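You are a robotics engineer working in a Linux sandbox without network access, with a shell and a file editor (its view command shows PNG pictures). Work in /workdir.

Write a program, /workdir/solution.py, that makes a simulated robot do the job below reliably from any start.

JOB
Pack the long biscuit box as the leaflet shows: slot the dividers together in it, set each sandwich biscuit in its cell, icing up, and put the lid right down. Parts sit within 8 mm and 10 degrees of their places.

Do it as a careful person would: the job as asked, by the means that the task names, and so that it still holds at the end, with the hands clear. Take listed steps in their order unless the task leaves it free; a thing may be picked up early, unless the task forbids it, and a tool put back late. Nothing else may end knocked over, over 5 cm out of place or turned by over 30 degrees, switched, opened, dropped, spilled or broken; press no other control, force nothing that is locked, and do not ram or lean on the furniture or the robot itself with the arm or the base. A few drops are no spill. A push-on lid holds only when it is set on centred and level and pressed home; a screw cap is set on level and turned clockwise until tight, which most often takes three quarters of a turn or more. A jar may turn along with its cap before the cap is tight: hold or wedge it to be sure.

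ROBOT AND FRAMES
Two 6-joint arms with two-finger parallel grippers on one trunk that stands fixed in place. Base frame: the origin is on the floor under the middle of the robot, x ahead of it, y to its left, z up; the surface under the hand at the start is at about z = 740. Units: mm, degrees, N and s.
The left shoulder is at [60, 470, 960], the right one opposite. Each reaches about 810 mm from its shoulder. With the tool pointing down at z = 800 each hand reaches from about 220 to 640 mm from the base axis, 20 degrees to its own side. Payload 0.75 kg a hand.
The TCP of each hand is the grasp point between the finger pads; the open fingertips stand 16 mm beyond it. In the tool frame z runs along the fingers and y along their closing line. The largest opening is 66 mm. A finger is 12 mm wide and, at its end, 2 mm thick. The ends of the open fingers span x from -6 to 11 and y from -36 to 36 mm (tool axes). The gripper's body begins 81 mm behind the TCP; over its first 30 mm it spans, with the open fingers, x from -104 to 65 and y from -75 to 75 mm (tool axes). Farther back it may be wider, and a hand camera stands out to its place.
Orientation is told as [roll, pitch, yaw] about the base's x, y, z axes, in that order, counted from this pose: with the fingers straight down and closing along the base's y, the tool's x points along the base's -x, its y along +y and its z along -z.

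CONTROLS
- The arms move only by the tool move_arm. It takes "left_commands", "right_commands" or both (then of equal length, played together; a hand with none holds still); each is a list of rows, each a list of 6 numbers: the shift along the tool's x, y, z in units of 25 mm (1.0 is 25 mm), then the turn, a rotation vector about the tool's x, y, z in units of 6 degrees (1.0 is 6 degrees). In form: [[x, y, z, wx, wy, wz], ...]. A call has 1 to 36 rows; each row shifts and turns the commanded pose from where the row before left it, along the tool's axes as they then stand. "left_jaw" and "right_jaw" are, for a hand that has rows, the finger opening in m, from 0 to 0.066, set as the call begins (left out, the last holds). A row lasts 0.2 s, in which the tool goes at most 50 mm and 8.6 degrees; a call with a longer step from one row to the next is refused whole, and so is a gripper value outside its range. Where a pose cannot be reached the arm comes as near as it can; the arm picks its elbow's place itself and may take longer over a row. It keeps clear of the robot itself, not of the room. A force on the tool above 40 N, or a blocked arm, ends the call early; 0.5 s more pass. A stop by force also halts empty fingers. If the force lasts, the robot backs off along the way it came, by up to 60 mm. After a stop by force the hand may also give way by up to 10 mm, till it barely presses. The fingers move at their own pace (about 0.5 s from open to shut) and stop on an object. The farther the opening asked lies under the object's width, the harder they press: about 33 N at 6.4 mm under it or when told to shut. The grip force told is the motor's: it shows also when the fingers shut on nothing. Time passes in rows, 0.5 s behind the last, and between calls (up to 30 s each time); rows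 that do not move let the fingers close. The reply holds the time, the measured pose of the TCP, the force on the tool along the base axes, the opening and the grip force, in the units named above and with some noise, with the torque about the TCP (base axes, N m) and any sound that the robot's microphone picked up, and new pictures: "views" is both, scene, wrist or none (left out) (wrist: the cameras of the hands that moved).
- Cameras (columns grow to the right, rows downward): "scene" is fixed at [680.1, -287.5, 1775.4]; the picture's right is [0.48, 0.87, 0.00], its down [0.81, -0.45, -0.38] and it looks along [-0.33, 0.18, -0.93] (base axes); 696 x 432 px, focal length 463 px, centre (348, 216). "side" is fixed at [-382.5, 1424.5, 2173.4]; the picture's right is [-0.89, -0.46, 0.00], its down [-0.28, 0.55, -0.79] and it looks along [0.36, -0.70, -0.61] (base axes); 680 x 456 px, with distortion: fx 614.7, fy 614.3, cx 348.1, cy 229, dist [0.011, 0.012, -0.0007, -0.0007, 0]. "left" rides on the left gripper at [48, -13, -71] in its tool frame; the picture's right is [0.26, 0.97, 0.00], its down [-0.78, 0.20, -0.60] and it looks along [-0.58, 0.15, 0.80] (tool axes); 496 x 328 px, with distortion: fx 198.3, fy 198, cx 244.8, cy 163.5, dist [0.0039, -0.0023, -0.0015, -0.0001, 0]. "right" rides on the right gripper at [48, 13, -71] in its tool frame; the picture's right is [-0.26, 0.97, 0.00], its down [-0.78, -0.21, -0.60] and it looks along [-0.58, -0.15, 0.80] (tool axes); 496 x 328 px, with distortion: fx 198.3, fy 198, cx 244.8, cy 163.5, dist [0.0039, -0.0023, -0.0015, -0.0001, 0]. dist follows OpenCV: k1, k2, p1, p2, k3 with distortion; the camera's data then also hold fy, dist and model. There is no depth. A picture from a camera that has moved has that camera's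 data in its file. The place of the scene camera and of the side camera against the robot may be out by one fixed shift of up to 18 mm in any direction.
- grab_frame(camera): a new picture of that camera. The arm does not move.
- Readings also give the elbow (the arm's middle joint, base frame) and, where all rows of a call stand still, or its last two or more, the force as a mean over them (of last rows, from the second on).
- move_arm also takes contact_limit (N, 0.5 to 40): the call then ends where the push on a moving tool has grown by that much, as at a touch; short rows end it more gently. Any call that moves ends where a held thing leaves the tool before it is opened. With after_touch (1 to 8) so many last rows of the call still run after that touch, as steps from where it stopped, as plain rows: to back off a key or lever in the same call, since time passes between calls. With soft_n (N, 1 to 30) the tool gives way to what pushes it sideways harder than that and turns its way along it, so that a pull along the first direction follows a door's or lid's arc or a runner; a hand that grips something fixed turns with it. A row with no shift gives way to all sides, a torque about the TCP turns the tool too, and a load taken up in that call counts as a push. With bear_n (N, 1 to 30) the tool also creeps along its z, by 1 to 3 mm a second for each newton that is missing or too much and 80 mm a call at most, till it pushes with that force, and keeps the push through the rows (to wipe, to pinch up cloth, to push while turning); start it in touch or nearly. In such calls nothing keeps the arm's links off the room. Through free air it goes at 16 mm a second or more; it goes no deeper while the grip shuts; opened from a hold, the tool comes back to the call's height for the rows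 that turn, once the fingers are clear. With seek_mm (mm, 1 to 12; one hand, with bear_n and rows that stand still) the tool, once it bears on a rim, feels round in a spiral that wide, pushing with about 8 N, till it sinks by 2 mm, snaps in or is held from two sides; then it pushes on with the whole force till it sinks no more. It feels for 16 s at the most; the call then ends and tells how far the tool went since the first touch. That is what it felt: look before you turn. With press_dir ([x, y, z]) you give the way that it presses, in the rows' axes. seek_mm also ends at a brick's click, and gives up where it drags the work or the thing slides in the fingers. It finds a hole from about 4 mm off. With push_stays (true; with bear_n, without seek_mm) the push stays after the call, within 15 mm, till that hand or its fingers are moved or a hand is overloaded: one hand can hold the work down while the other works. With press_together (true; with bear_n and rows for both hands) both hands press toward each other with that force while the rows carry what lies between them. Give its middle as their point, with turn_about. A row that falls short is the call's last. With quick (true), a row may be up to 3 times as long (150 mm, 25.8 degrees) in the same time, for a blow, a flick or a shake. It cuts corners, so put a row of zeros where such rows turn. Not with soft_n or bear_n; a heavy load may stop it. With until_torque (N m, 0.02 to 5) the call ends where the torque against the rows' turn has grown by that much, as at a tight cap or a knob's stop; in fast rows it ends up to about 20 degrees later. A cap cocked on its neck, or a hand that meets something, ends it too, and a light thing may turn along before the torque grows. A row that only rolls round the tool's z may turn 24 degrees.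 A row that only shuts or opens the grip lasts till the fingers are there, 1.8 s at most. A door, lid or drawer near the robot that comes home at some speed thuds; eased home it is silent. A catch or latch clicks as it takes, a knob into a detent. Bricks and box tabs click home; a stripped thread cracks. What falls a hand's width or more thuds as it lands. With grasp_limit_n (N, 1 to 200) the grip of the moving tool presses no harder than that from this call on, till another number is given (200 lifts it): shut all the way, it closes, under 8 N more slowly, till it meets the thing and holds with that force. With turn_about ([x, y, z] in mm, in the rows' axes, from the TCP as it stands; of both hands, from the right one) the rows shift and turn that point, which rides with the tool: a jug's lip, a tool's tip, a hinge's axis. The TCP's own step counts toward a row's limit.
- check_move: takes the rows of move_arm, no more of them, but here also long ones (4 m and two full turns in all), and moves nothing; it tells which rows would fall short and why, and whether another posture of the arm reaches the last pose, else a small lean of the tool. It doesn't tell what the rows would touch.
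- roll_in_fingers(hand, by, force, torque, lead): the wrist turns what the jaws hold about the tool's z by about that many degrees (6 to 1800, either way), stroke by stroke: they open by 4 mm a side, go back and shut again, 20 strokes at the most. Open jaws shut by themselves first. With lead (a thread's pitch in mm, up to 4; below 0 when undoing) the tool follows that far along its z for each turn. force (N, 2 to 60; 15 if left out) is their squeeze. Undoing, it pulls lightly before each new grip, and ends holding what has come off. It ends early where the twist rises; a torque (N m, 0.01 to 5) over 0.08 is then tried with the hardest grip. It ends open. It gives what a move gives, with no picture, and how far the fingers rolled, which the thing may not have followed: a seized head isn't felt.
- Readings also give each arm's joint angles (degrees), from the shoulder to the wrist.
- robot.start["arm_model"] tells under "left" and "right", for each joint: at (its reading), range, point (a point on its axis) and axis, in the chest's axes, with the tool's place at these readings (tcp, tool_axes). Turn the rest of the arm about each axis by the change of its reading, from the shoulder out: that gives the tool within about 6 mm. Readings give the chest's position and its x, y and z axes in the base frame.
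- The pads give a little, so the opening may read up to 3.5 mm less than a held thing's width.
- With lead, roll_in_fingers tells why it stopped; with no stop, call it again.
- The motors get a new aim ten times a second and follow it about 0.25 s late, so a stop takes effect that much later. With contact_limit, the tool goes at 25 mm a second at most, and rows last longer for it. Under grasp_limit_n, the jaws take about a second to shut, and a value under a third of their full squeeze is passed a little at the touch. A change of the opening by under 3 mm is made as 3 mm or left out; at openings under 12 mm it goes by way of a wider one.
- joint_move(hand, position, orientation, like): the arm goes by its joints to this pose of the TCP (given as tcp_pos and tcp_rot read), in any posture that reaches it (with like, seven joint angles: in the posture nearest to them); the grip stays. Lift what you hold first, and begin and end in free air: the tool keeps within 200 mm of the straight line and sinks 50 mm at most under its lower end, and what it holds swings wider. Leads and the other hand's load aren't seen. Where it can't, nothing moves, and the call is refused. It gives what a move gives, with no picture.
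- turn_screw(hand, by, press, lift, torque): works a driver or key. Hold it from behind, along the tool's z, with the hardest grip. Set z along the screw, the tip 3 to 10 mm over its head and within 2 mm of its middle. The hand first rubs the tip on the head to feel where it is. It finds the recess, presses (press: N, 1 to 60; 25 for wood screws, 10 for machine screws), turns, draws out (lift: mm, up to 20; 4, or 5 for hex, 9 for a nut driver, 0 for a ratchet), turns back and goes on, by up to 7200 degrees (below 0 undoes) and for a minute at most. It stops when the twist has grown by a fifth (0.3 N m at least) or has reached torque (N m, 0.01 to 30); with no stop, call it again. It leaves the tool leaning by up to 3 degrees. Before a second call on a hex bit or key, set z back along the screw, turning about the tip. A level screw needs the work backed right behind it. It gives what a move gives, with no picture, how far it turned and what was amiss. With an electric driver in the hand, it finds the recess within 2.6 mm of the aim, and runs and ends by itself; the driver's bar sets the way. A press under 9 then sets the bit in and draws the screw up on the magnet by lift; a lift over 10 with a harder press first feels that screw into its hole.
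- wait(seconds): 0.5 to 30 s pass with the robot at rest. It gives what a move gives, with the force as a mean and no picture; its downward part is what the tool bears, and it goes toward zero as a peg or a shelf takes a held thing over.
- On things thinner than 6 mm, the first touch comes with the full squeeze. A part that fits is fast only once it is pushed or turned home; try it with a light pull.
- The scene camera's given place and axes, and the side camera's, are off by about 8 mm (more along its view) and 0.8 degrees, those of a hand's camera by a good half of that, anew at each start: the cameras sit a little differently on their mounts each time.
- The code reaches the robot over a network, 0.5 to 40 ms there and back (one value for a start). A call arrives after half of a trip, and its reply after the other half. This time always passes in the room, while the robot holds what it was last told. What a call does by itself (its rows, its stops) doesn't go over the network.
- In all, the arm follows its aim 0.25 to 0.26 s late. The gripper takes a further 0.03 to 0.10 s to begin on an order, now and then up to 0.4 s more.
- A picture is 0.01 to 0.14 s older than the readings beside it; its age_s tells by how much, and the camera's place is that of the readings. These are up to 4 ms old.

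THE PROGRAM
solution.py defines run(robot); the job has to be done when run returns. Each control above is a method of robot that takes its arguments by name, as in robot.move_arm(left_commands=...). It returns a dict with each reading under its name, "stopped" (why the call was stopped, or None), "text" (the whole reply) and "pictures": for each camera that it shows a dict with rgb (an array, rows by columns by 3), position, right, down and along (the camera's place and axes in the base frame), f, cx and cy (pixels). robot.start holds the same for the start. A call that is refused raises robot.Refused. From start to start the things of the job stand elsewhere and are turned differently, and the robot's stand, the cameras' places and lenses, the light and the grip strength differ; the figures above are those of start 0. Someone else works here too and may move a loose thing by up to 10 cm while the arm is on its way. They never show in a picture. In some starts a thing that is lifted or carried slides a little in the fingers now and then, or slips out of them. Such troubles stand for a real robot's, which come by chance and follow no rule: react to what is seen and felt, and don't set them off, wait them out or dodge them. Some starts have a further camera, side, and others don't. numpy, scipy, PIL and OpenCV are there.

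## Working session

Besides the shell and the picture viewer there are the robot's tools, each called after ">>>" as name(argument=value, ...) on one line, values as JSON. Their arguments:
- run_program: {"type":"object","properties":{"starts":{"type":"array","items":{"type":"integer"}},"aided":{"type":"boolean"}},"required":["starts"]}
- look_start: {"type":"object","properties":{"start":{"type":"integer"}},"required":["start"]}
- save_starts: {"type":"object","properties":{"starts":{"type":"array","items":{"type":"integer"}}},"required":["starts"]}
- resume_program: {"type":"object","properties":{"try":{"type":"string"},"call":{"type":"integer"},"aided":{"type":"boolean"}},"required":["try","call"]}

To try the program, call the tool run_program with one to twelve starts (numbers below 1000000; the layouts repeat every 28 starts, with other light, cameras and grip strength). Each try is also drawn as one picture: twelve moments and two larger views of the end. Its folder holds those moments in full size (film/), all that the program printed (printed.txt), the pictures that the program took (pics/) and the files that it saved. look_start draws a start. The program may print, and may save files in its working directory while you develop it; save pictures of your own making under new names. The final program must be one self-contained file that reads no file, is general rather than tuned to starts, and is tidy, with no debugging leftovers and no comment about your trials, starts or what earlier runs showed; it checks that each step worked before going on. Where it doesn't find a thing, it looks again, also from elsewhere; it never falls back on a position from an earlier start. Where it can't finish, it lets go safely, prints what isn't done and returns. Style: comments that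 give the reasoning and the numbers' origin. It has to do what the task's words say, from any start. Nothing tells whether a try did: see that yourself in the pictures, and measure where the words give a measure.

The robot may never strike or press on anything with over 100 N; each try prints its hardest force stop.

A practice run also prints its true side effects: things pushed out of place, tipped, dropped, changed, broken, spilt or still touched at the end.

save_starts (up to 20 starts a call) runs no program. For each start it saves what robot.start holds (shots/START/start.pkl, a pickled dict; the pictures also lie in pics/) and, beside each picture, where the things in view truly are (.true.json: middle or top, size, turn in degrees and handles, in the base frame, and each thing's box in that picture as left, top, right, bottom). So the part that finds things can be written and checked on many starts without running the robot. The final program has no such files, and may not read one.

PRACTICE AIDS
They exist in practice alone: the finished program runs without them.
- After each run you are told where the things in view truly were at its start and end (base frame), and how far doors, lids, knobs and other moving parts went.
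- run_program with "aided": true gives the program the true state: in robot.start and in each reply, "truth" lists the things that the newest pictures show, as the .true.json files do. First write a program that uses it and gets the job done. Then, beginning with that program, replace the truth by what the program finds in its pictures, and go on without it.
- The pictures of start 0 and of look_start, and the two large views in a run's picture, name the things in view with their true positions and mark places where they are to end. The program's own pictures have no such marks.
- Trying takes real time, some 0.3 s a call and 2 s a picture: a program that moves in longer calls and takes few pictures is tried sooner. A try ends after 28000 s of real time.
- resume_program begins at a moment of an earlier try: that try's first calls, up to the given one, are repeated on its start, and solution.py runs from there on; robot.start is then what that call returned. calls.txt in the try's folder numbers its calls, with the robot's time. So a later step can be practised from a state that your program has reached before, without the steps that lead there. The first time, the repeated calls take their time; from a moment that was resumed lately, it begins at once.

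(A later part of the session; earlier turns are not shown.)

>>> run_program(starts=[200,201,202,203,204,205,206,207,208,209,210,211])

```text
start 200: the program ran to its end; ended at 974 s after 539 calls; force stops 0; side effects: none; picture: runs/063_start200/film.png
truly, at the start (base frame, mm): long biscuit box middle [445.0, -66.0, 757.0], turned -96.0 degrees; long divider middle [424.0, -367.0, 759.0], turned -90.0 degrees; short divider middle [554.0, -293.0, 759.0], turned 0.0 degrees; short divider middle [554.0, -343.0, 759.0], turned 0.0 degrees; short divider middle [553.0, -393.0, 759.0], turned 0.0 degrees; short divider middle [553.0, -443.0, 759.0], turned 0.0 degrees; heart sandwich biscuit middle [457.0, 153.0, 754.0], turned -94.0 degrees; flower sandwich biscuit middle [400.0, 288.0, 754.0], turned -94.0 degrees; round sandwich biscuit middle [593.0, 210.0, 754.0], turned -94.0 degrees; heart sandwich biscuit middle [466.0, 284.0, 754.0], turned -94.0 degrees; flower sandwich biscuit middle [523.0, 148.0, 754.0], turned -94.0 degrees; flower sandwich biscuit middle [396.0, 223.0, 754.0], turned -94.0 degrees; heart sandwich biscuit middle [531.0, 280.0, 754.0], turned -94.0 degrees; round sandwich biscuit middle [589.0, 144.0, 754.0], turned -94.0 degrees; flower sandwich biscuit middle [461.0, 218.0, 754.0], turned -94.0 degrees; heart sandwich biscuit middle [391.0, 157.0, 754.0], turned -94.0 degrees
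truly, at the end (base frame, mm): long biscuit box middle [434.0, -58.0, 757.0], turned -90.0 degrees; long divider middle [435.0, -58.0, 757.0], turned -90.0 degrees; short divider middle [434.0, -135.0, 757.0], turned 0.0 degrees; short divider middle [434.0, -84.0, 757.0], turned 0.0 degrees; short divider middle [435.0, 20.0, 757.0], turned -2.0 degrees; short divider middle [434.0, -32.0, 757.0], turned 0.0 degrees; heart sandwich biscuit middle [407.0, -162.0, 754.0], turned -89.0 degrees; flower sandwich biscuit middle [458.0, -160.0, 754.0], turned -89.0 degrees; round sandwich biscuit middle [461.0, -59.0, 754.0], turned -90.0 degrees; heart sandwich biscuit middle [458.0, 44.0, 754.0], turned -89.0 degrees; flower sandwich biscuit middle [459.0, -3.0, 754.0], turned -90.0 degrees; flower sandwich biscuit middle [408.0, 45.0, 754.0], turned -90.0 degrees; heart sandwich biscuit middle [460.0, -111.0, 754.0], turned -92.0 degrees; round sandwich biscuit middle [408.0, -57.0, 754.0], turned -90.0 degrees; flower sandwich biscuit middle [408.0, -111.0, 754.0], turned -89.0 degrees; heart sandwich biscuit middle [407.0, -5.0, 754.0], turned -91.0 degrees
The box is packed and its lid is down.

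start 201: the program ran to its end; ended at 1070 s after 583 calls; force stops 0; side effects: none; picture: runs/063_start201/film.png
truly, at the start (base frame, mm): long biscuit box middle [469.0, -163.0, 757.0], turned -92.0 degrees; long divider middle [421.0, -495.0, 759.0], turned 111.0 degrees; short divider middle [583.0, -382.0, 759.0], turned 4.0 degrees; short divider middle [587.0, -432.0, 759.0], turned 4.0 degrees; short divider middle [590.0, -482.0, 759.0], turned 4.0 degrees; short divider middle [594.0, -532.0, 759.0], turned 4.0 degrees; heart sandwich biscuit middle [514.0, 57.0, 754.0], turned -85.0 degrees; flower sandwich biscuit middle [438.0, 184.0, 754.0], turned -85.0 degrees; round sandwich biscuit middle [641.0, 134.0, 754.0], turned -85.0 degrees; heart sandwich biscuit middle [504.0, 189.0, 754.0], turned -85.0 degrees; flower sandwich biscuit middle [580.0, 63.0, 754.0], turned -85.0 degrees; flower sandwich biscuit middle [443.0, 118.0, 754.0], turned -85.0 degrees; heart sandwich biscuit middle [570.0, 194.0, 754.0], turned -85.0 degrees; round sandwich biscuit middle [646.0, 68.0, 754.0], turned -85.0 degrees; flower sandwich biscuit middle [509.0, 123.0, 754.0], turned -85.0 degrees; heart sandwich biscuit middle [448.0, 52.0, 754.0], turned -85.0 degrees
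truly, at the end (base frame, mm): long biscuit box middle [476.0, -155.0, 757.0], turned -92.0 degrees; long divider middle [476.0, -156.0, 757.0], turned -92.0 degrees; short divider middle [474.0, -234.0, 757.0], turned -3.0 degrees; short divider middle [475.0, -182.0, 757.0], turned -2.0 degrees; short divider middle [477.0, -129.0, 757.0], turned -1.0 degrees; short divider middle [478.0, -77.0, 757.0], turned -4.0 degrees; heart sandwich biscuit middle [447.0, -258.0, 754.0], turned -91.0 degrees; flower sandwich biscuit middle [501.0, -106.0, 754.0], turned -91.0 degrees; round sandwich biscuit middle [503.0, -157.0, 754.0], turned -93.0 degrees; heart sandwich biscuit middle [451.0, -105.0, 754.0], turned -93.0 degrees; flower sandwich biscuit middle [499.0, -259.0, 754.0], turned -92.0 degrees; flower sandwich biscuit middle [449.0, -207.0, 754.0], turned -92.0 degrees; heart sandwich biscuit middle [502.0, -209.0, 754.0], turned -93.0 degrees; round sandwich biscuit middle [451.0, -154.0, 754.0], turned -91.0 degrees; flower sandwich biscuit middle [451.0, -54.0, 754.0], turned -93.0 degrees; heart sandwich biscuit middle [504.0, -53.0, 754.0], turned -90.0 degrees
Trouble: the fingers have missed the round biscuit.
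Trouble: the round biscuit isn't where it was.
The box is packed and its lid is down.

start 202: the program ran to its end; ended at 887 s after 491 calls; force stops 0; side effects: none; picture: runs/063_start202/film.png
truly, at the start (base frame, mm): long biscuit box middle [365.0, -124.0, 757.0], turned -101.0 degrees; long divider middle [337.0, -433.0, 759.0], turned -91.0 degrees; short divider middle [468.0, -360.0, 759.0], turned -1.0 degrees; short divider middle [467.0, -410.0, 759.0], turned -1.0 degrees; short divider middle [467.0, -460.0, 759.0], turned -1.0 degrees; short divider middle [466.0, -510.0, 759.0], turned -1.0 degrees; heart sandwich biscuit middle [357.0, 142.0, 754.0], turned -104.0 degrees; flower sandwich biscuit middle [325.0, 286.0, 754.0], turned -104.0 degrees; round sandwich biscuit middle [501.0, 175.0, 754.0], turned -104.0 degrees; heart sandwich biscuit middle [389.0, 271.0, 754.0], turned -104.0 degrees; flower sandwich biscuit middle [421.0, 127.0, 754.0], turned -104.0 degrees; flower sandwich biscuit middle [309.0, 222.0, 754.0], turned -104.0 degrees; heart sandwich biscuit middle [453.0, 255.0, 754.0], turned -104.0 degrees; round sandwich biscuit middle [485.0, 111.0, 754.0], turned -104.0 degrees; flower sandwich biscuit middle [373.0, 206.0, 754.0], turned -104.0 degrees; heart sandwich biscuit middle [293.0, 158.0, 754.0], turned -104.0 degrees
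truly, at the end (base frame, mm): long biscuit box middle [374.0, -108.0, 757.0], turned -102.0 degrees; long divider middle [375.0, -107.0, 757.0], turned -101.0 degrees; short divider middle [359.0, -184.0, 757.0], turned -11.0 degrees; short divider middle [369.0, -133.0, 757.0], turned -11.0 degrees; short divider middle [390.0, -31.0, 757.0], turned -15.0 degrees; short divider middle [380.0, -82.0, 757.0], turned -11.0 degrees; heart sandwich biscuit middle [358.0, -52.0, 754.0], turned -102.0 degrees; flower sandwich biscuit middle [378.0, -215.0, 754.0], turned -101.0 degrees; round sandwich biscuit middle [401.0, -112.0, 754.0], turned -101.0 degrees; heart sandwich biscuit middle [389.0, -164.0, 754.0], turned -103.0 degrees; flower sandwich biscuit middle [408.0, -62.0, 754.0], turned -101.0 degrees; flower sandwich biscuit middle [339.0, -153.0, 754.0], turned -101.0 degrees; heart sandwich biscuit middle [419.0, -14.0, 754.0], turned -101.0 degrees; round sandwich biscuit middle [347.0, -102.0, 754.0], turned -100.0 degrees; flower sandwich biscuit middle [369.0, -3.0, 754.0], turned -102.0 degrees; heart sandwich biscuit middle [327.0, -203.0, 754.0], turned -102.0 degrees
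The box is packed and its lid is down.

start 203: the program ran to its end; ended at 860 s after 475 calls; force stops 0; side effects: none; picture: runs/063_start203/film.png
truly, at the start (base frame, mm): long biscuit box middle [379.0, -155.0, 757.0], turned -82.0 degrees; long divider middle [379.0, -524.0, 759.0], turned -65.0 degrees; short divider middle [466.0, -401.0, 759.0], turned 25.0 degrees; short divider middle [487.0, -447.0, 759.0], turned 25.0 degrees; short divider middle [507.0, -492.0, 759.0], turned 25.0 degrees; short divider middle [528.0, -538.0, 759.0], turned 25.0 degrees; heart sandwich biscuit middle [393.0, 67.0, 754.0], turned -96.0 degrees; flower sandwich biscuit middle [342.0, 206.0, 754.0], turned -96.0 degrees; round sandwich biscuit middle [532.0, 119.0, 754.0], turned -96.0 degrees; heart sandwich biscuit middle [408.0, 199.0, 754.0], turned -96.0 degrees; flower sandwich biscuit middle [459.0, 60.0, 754.0], turned -96.0 degrees; flower sandwich biscuit middle [335.0, 140.0, 754.0], turned -96.0 degrees; heart sandwich biscuit middle [473.0, 192.0, 754.0], turned -96.0 degrees; round sandwich biscuit middle [525.0, 53.0, 754.0], turned -96.0 degrees; flower sandwich biscuit middle [401.0, 133.0, 754.0], turned -96.0 degrees; heart sandwich biscuit middle [328.0, 75.0, 754.0], turned -96.0 degrees
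truly, at the end (base frame, mm): long biscuit box middle [384.0, -148.0, 757.0], turned -83.0 degrees; long divider middle [384.0, -147.0, 757.0], turned 97.0 degrees; short divider middle [394.0, -225.0, 757.0], turned 7.0 degrees; short divider middle [388.0, -173.0, 757.0], turned 7.0 degrees; short divider middle [381.0, -122.0, 757.0], turned 7.0 degrees; short divider middle [374.0, -70.0, 757.0], turned 2.0 degrees; heart sandwich biscuit middle [416.0, -195.0, 754.0], turned -81.0 degrees; flower sandwich biscuit middle [343.0, -50.0, 754.0], turned -83.0 degrees; round sandwich biscuit middle [410.0, -145.0, 754.0], turned -82.0 degrees; heart sandwich biscuit middle [370.0, -252.0, 754.0], turned -82.0 degrees; flower sandwich biscuit middle [402.0, -90.0, 754.0], turned -83.0 degrees; flower sandwich biscuit middle [423.0, -245.0, 754.0], turned -84.0 degrees; heart sandwich biscuit middle [351.0, -99.0, 754.0], turned -82.0 degrees; round sandwich biscuit middle [357.0, -151.0, 754.0], turned -84.0 degrees; flower sandwich biscuit middle [363.0, -202.0, 754.0], turned -83.0 degrees; heart sandwich biscuit middle [397.0, -41.0, 754.0], turned -82.0 degrees
The box is packed and its lid is down.

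start 204: the program ran to its end; ended at 928 s after 522 calls; force stops 0; side effects: none; picture: runs/063_start204/film.png
truly, at the start (base frame, mm): long biscuit box middle [372.0, -60.0, 757.0], turned -85.0 degrees; long divider middle [315.0, -402.0, 759.0], turned 93.0 degrees; short divider middle [495.0, -293.0, 759.0], turned 7.0 degrees; short divider middle [501.0, -342.0, 759.0], turned 7.0 degrees; short divider middle [506.0, -392.0, 759.0], turned 7.0 degrees; short divider middle [512.0, -442.0, 759.0], turned 7.0 degrees; heart sandwich biscuit middle [410.0, 176.0, 754.0], turned -76.0 degrees; flower sandwich biscuit middle [313.0, 287.0, 754.0], turned -76.0 degrees; round sandwich biscuit middle [522.0, 272.0, 754.0], turned -76.0 degrees; heart sandwich biscuit middle [377.0, 304.0, 754.0], turned -76.0 degrees; flower sandwich biscuit middle [474.0, 192.0, 754.0], turned -76.0 degrees; flower sandwich biscuit middle [330.0, 223.0, 754.0], turned -76.0 degrees; heart sandwich biscuit middle [441.0, 320.0, 754.0], turned -76.0 degrees; round sandwich biscuit middle [538.0, 208.0, 754.0], turned -76.0 degrees; flower sandwich biscuit middle [394.0, 240.0, 754.0], turned -76.0 degrees; heart sandwich biscuit middle [346.0, 159.0, 754.0], turned -76.0 degrees
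truly, at the end (base frame, mm): long biscuit box middle [375.0, -50.0, 757.0], turned -84.0 degrees; long divider middle [376.0, -50.0, 757.0], turned 96.0 degrees; short divider middle [384.0, -127.0, 757.0], turned 5.0 degrees; short divider middle [379.0, -76.0, 757.0], turned 6.0 degrees; short divider middle [373.0, -24.0, 757.0], turned 6.0 degrees; short divider middle [368.0, 28.0, 757.0], turned 3.0 degrees; heart sandwich biscuit middle [343.0, 1.0, 754.0], turned -86.0 degrees; flower sandwich biscuit middle [411.0, -150.0, 754.0], turned -84.0 degrees; round sandwich biscuit middle [350.0, -49.0, 754.0], turned -84.0 degrees; heart sandwich biscuit middle [389.0, 58.0, 754.0], turned -85.0 degrees; flower sandwich biscuit middle [355.0, -103.0, 754.0], turned -84.0 degrees; flower sandwich biscuit middle [338.0, 51.0, 754.0], turned -84.0 degrees; heart sandwich biscuit middle [406.0, -100.0, 754.0], turned -83.0 degrees; round sandwich biscuit middle [403.0, -46.0, 754.0], turned -83.0 degrees; flower sandwich biscuit middle [396.0, 4.0, 754.0], turned -84.0 degrees; heart sandwich biscuit middle [358.0, -156.0, 754.0], turned -84.0 degrees
Trouble: the flower has slipped out of the fingers.
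The box is packed and its lid is down.

start 205: the program ran to its end; ended at 1011 s after 551 calls; force stops 0; side effects: none; picture: runs/063_start205/film.png
truly, at the start (base frame, mm): long biscuit box middle [473.0, -119.0, 757.0], turned -99.0 degrees; long divider middle [443.0, -420.0, 759.0], turned -104.0 degrees; short divider middle [598.0, -411.0, 759.0], turned -24.0 degrees; short divider middle [578.0, -457.0, 759.0], turned -24.0 degrees; short divider middle [558.0, -503.0, 759.0], turned -24.0 degrees; short divider middle [538.0, -549.0, 759.0], turned -24.0 degrees; heart sandwich biscuit middle [522.0, 114.0, 754.0], turned -82.0 degrees; flower sandwich biscuit middle [438.0, 235.0, 754.0], turned -82.0 degrees; round sandwich biscuit middle [644.0, 197.0, 754.0], turned -82.0 degrees; heart sandwich biscuit middle [504.0, 244.0, 754.0], turned -82.0 degrees; flower sandwich biscuit middle [587.0, 122.0, 754.0], turned -82.0 degrees; flower sandwich biscuit middle [447.0, 170.0, 754.0], turned -82.0 degrees; heart sandwich biscuit middle [569.0, 253.0, 754.0], turned -82.0 degrees; round sandwich biscuit middle [652.0, 131.0, 754.0], turned -82.0 degrees; flower sandwich biscuit middle [513.0, 179.0, 754.0], turned -82.0 degrees; heart sandwich biscuit middle [456.0, 105.0, 754.0], turned -82.0 degrees
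truly, at the end (base frame, mm): long biscuit box middle [472.0, -128.0, 757.0], turned -97.0 degrees; long divider middle [473.0, -128.0, 757.0], turned -97.0 degrees; short divider middle [463.0, -205.0, 757.0], turned -7.0 degrees; short divider middle [469.0, -153.0, 757.0], turned -7.0 degrees; short divider middle [483.0, -50.0, 757.0], turned -9.0 degrees; short divider middle [476.0, -102.0, 757.0], turned -7.0 degrees; heart sandwich biscuit middle [451.0, -70.0, 754.0], turned -97.0 degrees; flower sandwich biscuit middle [485.0, -233.0, 754.0], turned -96.0 degrees; round sandwich biscuit middle [501.0, -128.0, 754.0], turned -98.0 degrees; heart sandwich biscuit middle [432.0, -226.0, 754.0], turned -97.0 degrees; flower sandwich biscuit middle [505.0, -78.0, 754.0], turned -97.0 degrees; flower sandwich biscuit middle [440.0, -175.0, 754.0], turned -97.0 degrees; heart sandwich biscuit middle [493.0, -182.0, 754.0], turned -97.0 degrees; round sandwich biscuit middle [448.0, -123.0, 754.0], turned -97.0 degrees; flower sandwich biscuit middle [457.0, -22.0, 754.0], turned -98.0 degrees; heart sandwich biscuit middle [512.0, -27.0, 754.0], turned -97.0 degrees
Trouble: the flower has slipped out of the fingers.
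The box is packed and its lid is down.

start 206: the program ran to its end; ended at 873 s after 482 calls; force stops 0; side effects: none; picture: runs/063_start206/film.png
truly, at the start (base frame, mm): long biscuit box middle [375.0, -110.0, 757.0], turned -105.0 degrees; long divider middle [368.0, -447.0, 759.0], turned -84.0 degrees; short divider middle [489.0, -359.0, 759.0], turned 6.0 degrees; short divider middle [494.0, -408.0, 759.0], turned 6.0 degrees; short divider middle [500.0, -458.0, 759.0], turned 6.0 degrees; short divider middle [505.0, -508.0, 759.0], turned 6.0 degrees; heart sandwich biscuit middle [377.0, 120.0, 754.0], turned -89.0 degrees; flower sandwich biscuit middle [309.0, 250.0, 754.0], turned -89.0 degrees; round sandwich biscuit middle [508.0, 188.0, 754.0], turned -89.0 degrees; heart sandwich biscuit middle [375.0, 252.0, 754.0], turned -89.0 degrees; flower sandwich biscuit middle [443.0, 121.0, 754.0], turned -89.0 degrees; flower sandwich biscuit middle [310.0, 184.0, 754.0], turned -89.0 degrees; heart sandwich biscuit middle [441.0, 253.0, 754.0], turned -89.0 degrees; round sandwich biscuit middle [509.0, 122.0, 754.0], turned -89.0 degrees; flower sandwich biscuit middle [376.0, 185.0, 754.0], turned -89.0 degrees; heart sandwich biscuit middle [311.0, 118.0, 754.0], turned -89.0 degrees
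truly, at the end (base frame, mm): long biscuit box middle [379.0, -105.0, 757.0], turned -105.0 degrees; long divider middle [378.0, -104.0, 757.0], turned 74.0 degrees; short divider middle [357.0, -179.0, 757.0], turned -15.0 degrees; short divider middle [371.0, -129.0, 757.0], turned -16.0 degrees; short divider middle [385.0, -79.0, 757.0], turned -16.0 degrees; short divider middle [399.0, -29.0, 757.0], turned -16.0 degrees; heart sandwich biscuit middle [367.0, -49.0, 754.0], turned -107.0 degrees; flower sandwich biscuit middle [375.0, -211.0, 754.0], turned -106.0 degrees; round sandwich biscuit middle [404.0, -114.0, 754.0], turned -105.0 degrees; heart sandwich biscuit middle [324.0, -198.0, 754.0], turned -106.0 degrees; flower sandwich biscuit middle [416.0, -64.0, 754.0], turned -106.0 degrees; flower sandwich biscuit middle [339.0, -148.0, 754.0], turned -105.0 degrees; heart sandwich biscuit middle [389.0, -162.0, 754.0], turned -106.0 degrees; round sandwich biscuit middle [353.0, -97.0, 754.0], turned -105.0 degrees; flower sandwich biscuit middle [380.0, 2.0, 754.0], turned -106.0 degrees; heart sandwich biscuit middle [429.0, -13.0, 754.0], turned -105.0 degrees
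The box is packed and its lid is down.

start 207: the program ran to its end; ended at 1060 s after 581 calls; force stops 0; side effects: none; picture: runs/063_start207/film.png
truly, at the start (base frame, mm): long biscuit box middle [492.0, -148.0, 757.0], turned -87.0 degrees; long divider middle [432.0, -457.0, 759.0], turned -102.0 degrees; short divider middle [575.0, -411.0, 759.0], turned -12.0 degrees; short divider middle [564.0, -459.0, 759.0], turned -12.0 degrees; short divider middle [554.0, -508.0, 759.0], turned -12.0 degrees; short divider middle [544.0, -557.0, 759.0], turned -12.0 degrees; heart sandwich biscuit middle [488.0, 83.0, 754.0], turned -101.0 degrees; flower sandwich biscuit middle [449.0, 226.0, 754.0], turned -101.0 degrees; round sandwich biscuit middle [630.0, 122.0, 754.0], turned -101.0 degrees; heart sandwich biscuit middle [514.0, 213.0, 754.0], turned -101.0 degrees; flower sandwich biscuit middle [552.0, 70.0, 754.0], turned -101.0 degrees; flower sandwich biscuit middle [436.0, 161.0, 754.0], turned -101.0 degrees; heart sandwich biscuit middle [578.0, 200.0, 754.0], turned -101.0 degrees; round sandwich biscuit middle [617.0, 57.0, 754.0], turned -101.0 degrees; flower sandwich biscuit middle [501.0, 148.0, 754.0], turned -101.0 degrees; heart sandwich biscuit middle [423.0, 96.0, 754.0], turned -101.0 degrees
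truly, at the end (base frame, mm): long biscuit box middle [496.0, -143.0, 757.0], turned -85.0 degrees; long divider middle [495.0, -142.0, 757.0], turned -85.0 degrees; short divider middle [502.0, -221.0, 757.0], turned 5.0 degrees; short divider middle [497.0, -169.0, 757.0], turned 4.0 degrees; short divider middle [489.0, -65.0, 757.0], turned 4.0 degrees; short divider middle [493.0, -117.0, 757.0], turned 4.0 degrees; heart sandwich biscuit middle [478.0, -248.0, 754.0], turned -84.0 degrees; flower sandwich biscuit middle [516.0, -91.0, 754.0], turned -84.0 degrees; round sandwich biscuit middle [521.0, -144.0, 754.0], turned -84.0 degrees; heart sandwich biscuit middle [466.0, -93.0, 754.0], turned -86.0 degrees; flower sandwich biscuit middle [460.0, -44.0, 754.0], turned -87.0 degrees; flower sandwich biscuit middle [473.0, -198.0, 754.0], turned -85.0 degrees; heart sandwich biscuit middle [525.0, -192.0, 754.0], turned -86.0 degrees; round sandwich biscuit middle [470.0, -146.0, 754.0], turned -87.0 degrees; flower sandwich biscuit middle [529.0, -244.0, 754.0], turned -85.0 degrees; heart sandwich biscuit middle [510.0, -38.0, 754.0], turned -85.0 degrees
The box is packed and its lid is down.

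start 208: the program ran to its end; ended at 979 s after 538 calls; force stops 0; side effects: none; picture: runs/063_start208/film.png
truly, at the start (base frame, mm): long biscuit box middle [381.0, -140.0, 757.0], turned -85.0 degrees; long divider middle [355.0, -490.0, 759.0], turned -75.0 degrees; short divider middle [462.0, -385.0, 759.0], turned 15.0 degrees; short divider middle [474.0, -433.0, 759.0], turned 15.0 degrees; short divider middle [487.0, -481.0, 759.0], turned 15.0 degrees; short divider middle [500.0, -530.0, 759.0], turned 15.0 degrees; heart sandwich biscuit middle [388.0, 78.0, 754.0], turned -96.0 degrees; flower sandwich biscuit middle [337.0, 216.0, 754.0], turned -96.0 degrees; round sandwich biscuit middle [526.0, 129.0, 754.0], turned -96.0 degrees; heart sandwich biscuit middle [402.0, 209.0, 754.0], turned -96.0 degrees; flower sandwich biscuit middle [453.0, 71.0, 754.0], turned -96.0 degrees; flower sandwich biscuit middle [329.0, 151.0, 754.0], turned -96.0 degrees; heart sandwich biscuit middle [468.0, 202.0, 754.0], turned -96.0 degrees; round sandwich biscuit middle [519.0, 63.0, 754.0], turned -96.0 degrees; flower sandwich biscuit middle [395.0, 143.0, 754.0], turned -96.0 degrees; heart sandwich biscuit middle [322.0, 85.0, 754.0], turned -96.0 degrees
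truly, at the end (base frame, mm): long biscuit box middle [388.0, -131.0, 757.0], turned -86.0 degrees; long divider middle [388.0, -132.0, 757.0], turned 94.0 degrees; short divider middle [394.0, -209.0, 757.0], turned 3.0 degrees; short divider middle [390.0, -158.0, 757.0], turned 3.0 degrees; short divider middle [386.0, -105.0, 757.0], turned 4.0 degrees; short divider middle [382.0, -53.0, 757.0], turned 2.0 degrees; heart sandwich biscuit middle [417.0, -182.0, 754.0], turned -85.0 degrees; flower sandwich biscuit middle [419.0, -233.0, 754.0], turned -86.0 degrees; round sandwich biscuit middle [414.0, -129.0, 754.0], turned -85.0 degrees; heart sandwich biscuit middle [369.0, -238.0, 754.0], turned -85.0 degrees; flower sandwich biscuit middle [409.0, -77.0, 754.0], turned -86.0 degrees; flower sandwich biscuit middle [364.0, -185.0, 754.0], turned -86.0 degrees; heart sandwich biscuit middle [356.0, -81.0, 754.0], turned -87.0 degrees; round sandwich biscuit middle [362.0, -132.0, 754.0], turned -85.0 degrees; flower sandwich biscuit middle [353.0, -31.0, 754.0], turned -86.0 degrees; heart sandwich biscuit middle [405.0, -25.0, 754.0], turned -85.0 degrees
Trouble: no box is to be seen.
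Trouble: the heart isn't where it was.
The box is packed and its lid is down.

start 209: the program ran to its end; ended at 973 s after 542 calls; force stops 0; side effects: none; picture: runs/063_start209/film.png
truly, at the start (base frame, mm): long biscuit box middle [371.0, -177.0, 757.0], turned -80.0 degrees; long divider middle [368.0, -480.0, 759.0], turned -98.0 degrees; short divider middle [507.0, -423.0, 759.0], turned -8.0 degrees; short divider middle [500.0, -473.0, 759.0], turned -8.0 degrees; short divider middle [493.0, -522.0, 759.0], turned -8.0 degrees; short divider middle [487.0, -572.0, 759.0], turned -8.0 degrees; heart sandwich biscuit middle [415.0, 62.0, 754.0], turned -78.0 degrees; flower sandwich biscuit middle [323.0, 177.0, 754.0], turned -78.0 degrees; round sandwich biscuit middle [530.0, 155.0, 754.0], turned -78.0 degrees; heart sandwich biscuit middle [387.0, 191.0, 754.0], turned -78.0 degrees; flower sandwich biscuit middle [480.0, 76.0, 754.0], turned -78.0 degrees; flower sandwich biscuit middle [337.0, 113.0, 754.0], turned -78.0 degrees; heart sandwich biscuit middle [452.0, 205.0, 754.0], turned -78.0 degrees; round sandwich biscuit middle [544.0, 90.0, 754.0], turned -78.0 degrees; flower sandwich biscuit middle [401.0, 127.0, 754.0], turned -78.0 degrees; heart sandwich biscuit middle [351.0, 48.0, 754.0], turned -78.0 degrees
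truly, at the end (base frame, mm): long biscuit box middle [371.0, -170.0, 757.0], turned -80.0 degrees; long divider middle [371.0, -171.0, 757.0], turned -80.0 degrees; short divider middle [385.0, -247.0, 757.0], turned 10.0 degrees; short divider middle [376.0, -196.0, 757.0], turned 7.0 degrees; short divider middle [367.0, -145.0, 757.0], turned 13.0 degrees; short divider middle [358.0, -93.0, 757.0], turned 10.0 degrees; heart sandwich biscuit middle [406.0, -216.0, 754.0], turned -79.0 degrees; flower sandwich biscuit middle [413.0, -267.0, 754.0], turned -81.0 degrees; round sandwich biscuit middle [397.0, -165.0, 754.0], turned -80.0 degrees; heart sandwich biscuit middle [362.0, -277.0, 754.0], turned -81.0 degrees; flower sandwich biscuit middle [357.0, -225.0, 754.0], turned -80.0 degrees; flower sandwich biscuit middle [390.0, -114.0, 754.0], turned -80.0 degrees; heart sandwich biscuit middle [337.0, -127.0, 754.0], turned -81.0 degrees; round sandwich biscuit middle [346.0, -175.0, 754.0], turned -80.0 degrees; flower sandwich biscuit middle [330.0, -74.0, 754.0], turned -80.0 degrees; heart sandwich biscuit middle [380.0, -63.0, 754.0], turned -80.0 degrees
Trouble: the heart has caught on a wall.
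The box is packed and its lid is down.

start 210: the program ran to its end; ended at 866 s after 478 calls; force stops 0; side effects: none; picture: runs/063_start210/film.png
truly, at the start (base frame, mm): long biscuit box middle [374.0, 8.0, 757.0], turned -84.0 degrees; long divider middle [343.0, -357.0, 759.0], turned -83.0 degrees; short divider middle [463.0, -267.0, 759.0], turned 7.0 degrees; short divider middle [469.0, -317.0, 759.0], turned 7.0 degrees; short divider middle [475.0, -367.0, 759.0], turned 7.0 degrees; short divider middle [481.0, -416.0, 759.0], turned 7.0 degrees; heart sandwich biscuit middle [375.0, 214.0, 754.0], turned -93.0 degrees; flower sandwich biscuit middle [315.0, 349.0, 754.0], turned -93.0 degrees; round sandwich biscuit middle [510.0, 273.0, 754.0], turned -93.0 degrees; heart sandwich biscuit middle [381.0, 345.0, 754.0], turned -93.0 degrees; flower sandwich biscuit middle [440.0, 210.0, 754.0], turned -93.0 degrees; flower sandwich biscuit middle [312.0, 283.0, 754.0], turned -93.0 degrees; heart sandwich biscuit middle [447.0, 342.0, 754.0], turned -93.0 degrees; round sandwich biscuit middle [506.0, 207.0, 754.0], turned -93.0 degrees; flower sandwich biscuit middle [378.0, 279.0, 754.0], turned -93.0 degrees; heart sandwich biscuit middle [309.0, 217.0, 754.0], turned -93.0 degrees
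truly, at the end (base frame, mm): long biscuit box middle [362.0, 4.0, 757.0], turned -78.0 degrees; long divider middle [361.0, 5.0, 757.0], turned -78.0 degrees; short divider middle [378.0, -71.0, 757.0], turned 12.0 degrees; short divider middle [367.0, -20.0, 757.0], turned 12.0 degrees; short divider middle [356.0, 30.0, 757.0], turned 14.0 degrees; short divider middle [344.0, 81.0, 757.0], turned 13.0 degrees; heart sandwich biscuit middle [323.0, 50.0, 754.0], turned -78.0 degrees; flower sandwich biscuit middle [375.0, 62.0, 754.0], turned -78.0 degrees; round sandwich biscuit middle [387.0, 10.0, 754.0], turned -78.0 degrees; heart sandwich biscuit middle [362.0, 110.0, 754.0], turned -76.0 degrees; flower sandwich biscuit middle [409.0, -92.0, 754.0], turned -77.0 degrees; flower sandwich biscuit middle [314.0, 100.0, 754.0], turned -78.0 degrees; heart sandwich biscuit middle [395.0, -42.0, 754.0], turned -77.0 degrees; round sandwich biscuit middle [335.0, 0.0, 754.0], turned -78.0 degrees; flower sandwich biscuit middle [345.0, -50.0, 754.0], turned -78.0 degrees; heart sandwich biscuit middle [309.0, 217.0, 754.0], turned -93.0 degrees
Trouble: the heart has caught on a wall.
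Trouble: the fingers have missed the heart.
Trouble: the fingers have missed the heart.
Trouble: the fingers have missed the heart.
Trouble: the fingers have missed the heart.
Trouble: the fingers have missed the heart.
Trouble: the fingers have missed the heart.
Not done. Still to be packed: heart, lid.

start 211: the program ran to its end; ended at 889 s after 488 calls; force stops 0; side effects: gb flower8 broken; picture: runs/063_start211/film.png
truly, at the start (base frame, mm): long biscuit box middle [359.0, -172.0, 757.0], turned -83.0 degrees; long divider middle [346.0, -476.0, 759.0], turned -87.0 degrees; short divider middle [472.0, -394.0, 759.0], turned 3.0 degrees; short divider middle [475.0, -444.0, 759.0], turned 3.0 degrees; short divider middle [478.0, -494.0, 759.0], turned 3.0 degrees; short divider middle [480.0, -544.0, 759.0], turned 3.0 degrees; heart sandwich biscuit middle [366.0, 69.0, 754.0], turned -95.0 degrees; flower sandwich biscuit middle [311.0, 206.0, 754.0], turned -95.0 degrees; round sandwich biscuit middle [503.0, 124.0, 754.0], turned -95.0 degrees; heart sandwich biscuit middle [377.0, 201.0, 754.0], turned -95.0 degrees; flower sandwich biscuit middle [431.0, 63.0, 754.0], turned -95.0 degrees; flower sandwich biscuit middle [305.0, 140.0, 754.0], turned -95.0 degrees; heart sandwich biscuit middle [442.0, 195.0, 754.0], turned -95.0 degrees; round sandwich biscuit middle [497.0, 58.0, 754.0], turned -95.0 degrees; flower sandwich biscuit middle [371.0, 135.0, 754.0], turned -95.0 degrees; heart sandwich biscuit middle [300.0, 75.0, 754.0], turned -95.0 degrees
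truly, at the end (base frame, mm): long biscuit box middle [368.0, -162.0, 757.0], turned -82.0 degrees; long divider middle [368.0, -161.0, 757.0], turned 98.0 degrees; short divider middle [380.0, -238.0, 757.0], turned 7.0 degrees; short divider middle [365.0, -135.0, 757.0], turned 8.0 degrees; short divider middle [372.0, -187.0, 757.0], turned 7.0 degrees; short divider middle [357.0, -84.0, 757.0], turned 1.0 degrees; heart sandwich biscuit middle [401.0, -209.0, 754.0], turned -82.0 degrees; flower sandwich biscuit middle [326.0, -63.0, 754.0], turned -81.0 degrees; round sandwich biscuit middle [393.0, -160.0, 754.0], turned -80.0 degrees; heart sandwich biscuit middle [356.0, -266.0, 754.0], turned -82.0 degrees; flower sandwich biscuit middle [385.0, -108.0, 754.0], turned -82.0 degrees; flower sandwich biscuit middle [408.0, -259.0, 754.0], turned -82.0 degrees; heart sandwich biscuit middle [334.0, -112.0, 754.0], turned -82.0 degrees; round sandwich biscuit middle [344.0, -163.0, 754.0], turned -81.0 degrees; flower sandwich biscuit middle [347.0, -213.0, 754.0], turned -78.0 degrees; heart sandwich biscuit middle [379.0, -56.0, 754.0], turned -81.0 degrees
The box is packed and its lid is down.
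```

```bash
cd /workdir; tail -75 runs/063_start210/calls.txt | cut -c1-150; ls runs/063_start210/pics | tail -22
```

```text
404 729.2 s move_arm
405 731.6 s move_arm
406 733.7 s move_arm
407 736.0 s move_arm
408 736.8 s move_arm
409 737.5 s move_arm
410 738.7 s move_arm
411 740.4 s move_arm
412 741.5 s move_arm
413 742.2 s move_arm
414 743.3 s joint_move
415 746.6 s move_arm
416 747.3 s move_arm
417 749.1 s move_arm
418 751.0 s move_arm
419 753.0 s move_arm
420 755.1 s move_arm
421 759.0 s move_arm
422 761.5 s wait
423 762.8 s move_arm
424 764.6 s move_arm
425 765.3 s joint_move
426 766.4 s move_arm
427 767.2 s move_arm
428 768.9 s move_arm
429 771.1 s move_arm
430 773.0 s move_arm
431 774.9 s move_arm
432 776.9 s move_arm
433 780.8 s move_arm
434 783.3 s wait
435 784.4 s move_arm
436 786.4 s move_arm
437 787.1 s joint_move
438 788.2 s move_arm
439 788.9 s move_arm
440 790.7 s move_arm
441 792.6 s move_arm
442 794.8 s move_arm
443 798.7 s move_arm
444 801.2 s wait
445 802.3 s move_arm
446 804.3 s move_arm
447 805.0 s joint_move
448 806.1 s move_arm
449 806.8 s move_arm
450 808.6 s move_arm
451 810.7 s move_arm
452 814.6 s move_arm
453 817.1 s wait
454 818.5 s move_arm
455 820.4 s move_arm
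456 821.2 s joint_move
457 822.3 s move_arm
458 823.0 s move_arm
459 824.8 s move_arm
460 826.9 s move_arm
461 829.1 s move_arm
462 832.8 s move_arm
463 835.3 s wait
464 836.6 s move_arm
465 838.6 s move_arm
466 839.3 s joint_move
467 840.4 s move_arm
468 841.2 s move_arm
469 842.9 s move_arm
470 845.1 s move_arm
471 847.4 s move_arm
472 849.3 s move_arm
473 851.7 s move_arm
474 855.6 s move_arm
475 858.1 s wait
476 859.4 s move_arm
477 861.4 s move_arm
478 865.5 s move_arm
441_left.json
441_left.png
444_left.json
444_left.png
453_left.json
453_left.png
459_left.json
459_left.png
464_left.json
464_left.png
467_left.json
467_left.png
479_left.json
479_left.png
491_left.json
491_left.png
501_left.json
501_left.png
511_left.json
511_left.png
521_left.json
521_left.png
```

```bash
cd /workdir; ls runs/063_start210/pics/*.png | tail -12 | tr '\n' ' '; python3 - <<'EOF'
import cv2,glob,numpy as np
fs=sorted(glob.glob('/workdir/runs/063_start210/pics/*.png'))[-12:]
ims=[cv2.putText(cv2.imread(f)[::-1,::-1].copy(),f.split('/')[-1],(4,18),0,.6,(0,255,255),1) for f in fs]
cv2.imwrite('/workdir/v/a.png',np.vstack([np.hstack(ims[i:i+3]) for i in (0,3,6,9)]))
EOF
```

```text
runs/063_start210/pics/436_left.png runs/063_start210/pics/441_left.png runs/063_start210/pics/444_left.png runs/063_start210/pics/453_left.png runs/063_start210/pics/459_left.png runs/063_start210/pics/464_left.png runs/063_start210/pics/467_left.png runs/063_start210/pics/479_left.png runs/063_start210/pics/491_left.png runs/063_start210/pics/501_left.png runs/063_start210/pics/511_left.png runs/063_start210/pics/521_left.png 
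```

View /workdir/v/a.png

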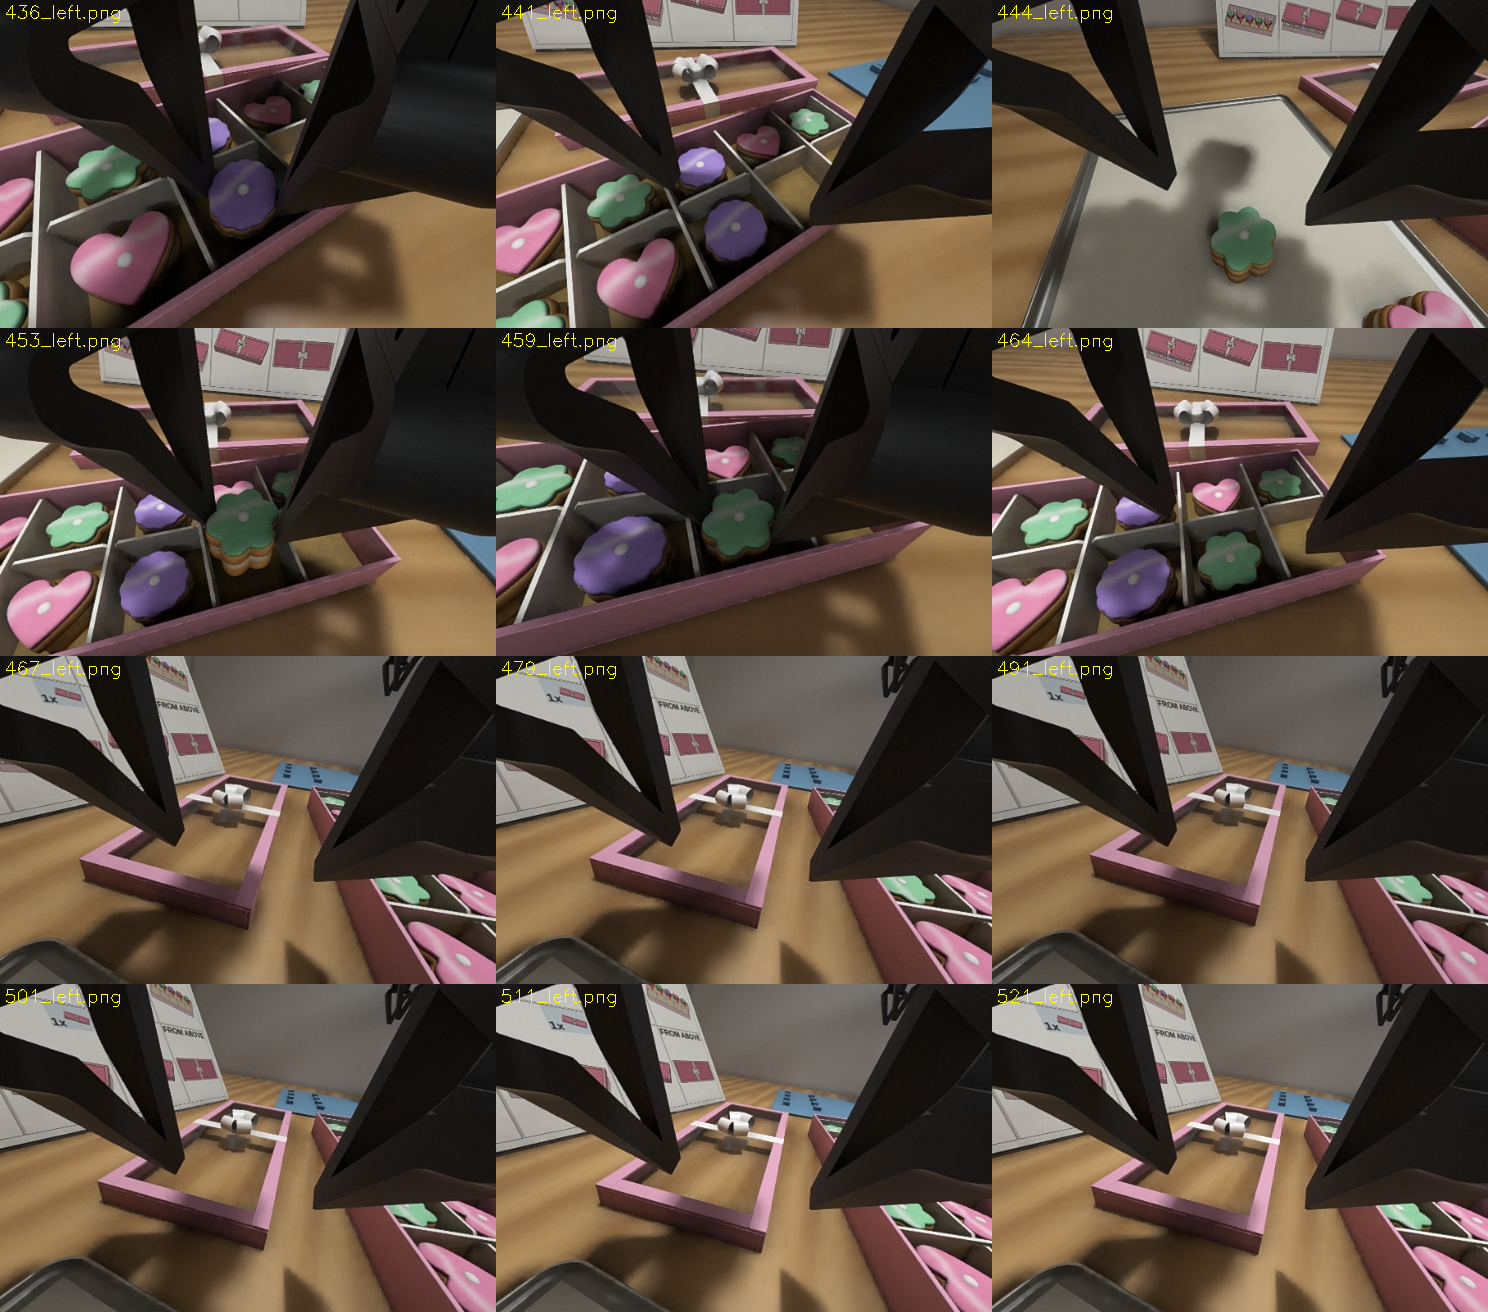

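```bash
cd /workdir; ls runs/063_start210/pics/*.png | sed 's/.*\///; s/.png//' | tr '\n' ' '; python3 - <<'EOF'
import cv2,glob,numpy as np
fs=sorted(glob.glob('/workdir/runs/063_start210/pics/*_left.png'))[5:11]
ims=[cv2.putText(cv2.imread(f)[::-1,::-1].copy(),f.split('/')[-1],(4,18),0,.6,(0,255,255),1) for f in fs]
cv2.imwrite('/workdir/v/a.png',np.vstack([np.hstack(ims[i:i+3]) for i in (0,3)]))
EOF
```

```text
000_left 000_right 000_scene 000_side 005_right 007_right 010_right 012_right 015_right 017_right 020_right 022_right 024_right 027_right 031_left 034_left 036_left 039_left 043_right 047_right 056_right 060_right 062_right 070_right 073_right 077_right 091_right 094_right 103_right 108_right 117_right 121_right 131_right 135_right 151_right 154_right 163_right 167_right 179_right 182_right 185_right 193_right 197_right 206_right 209_left 211_left 214_left 217_left 227_left 229_left 237_left 247_left 257_left 259_left 265_left 270_left 274_left 283_left 289_left 294_left 296_left 299_left 310_left 313_left 318_left 322_left 331_left 336_left 341_left 344_left 355_left 363_left 368_left 372_left 382_left 387_left 393_left 395_left 398_left 408_left 412_left 417_left 420_left 432_left 436_left 441_left 444_left 453_left 459_left 464_left 467_left 479_left 491_left 501_left 511_left 521_left 
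```

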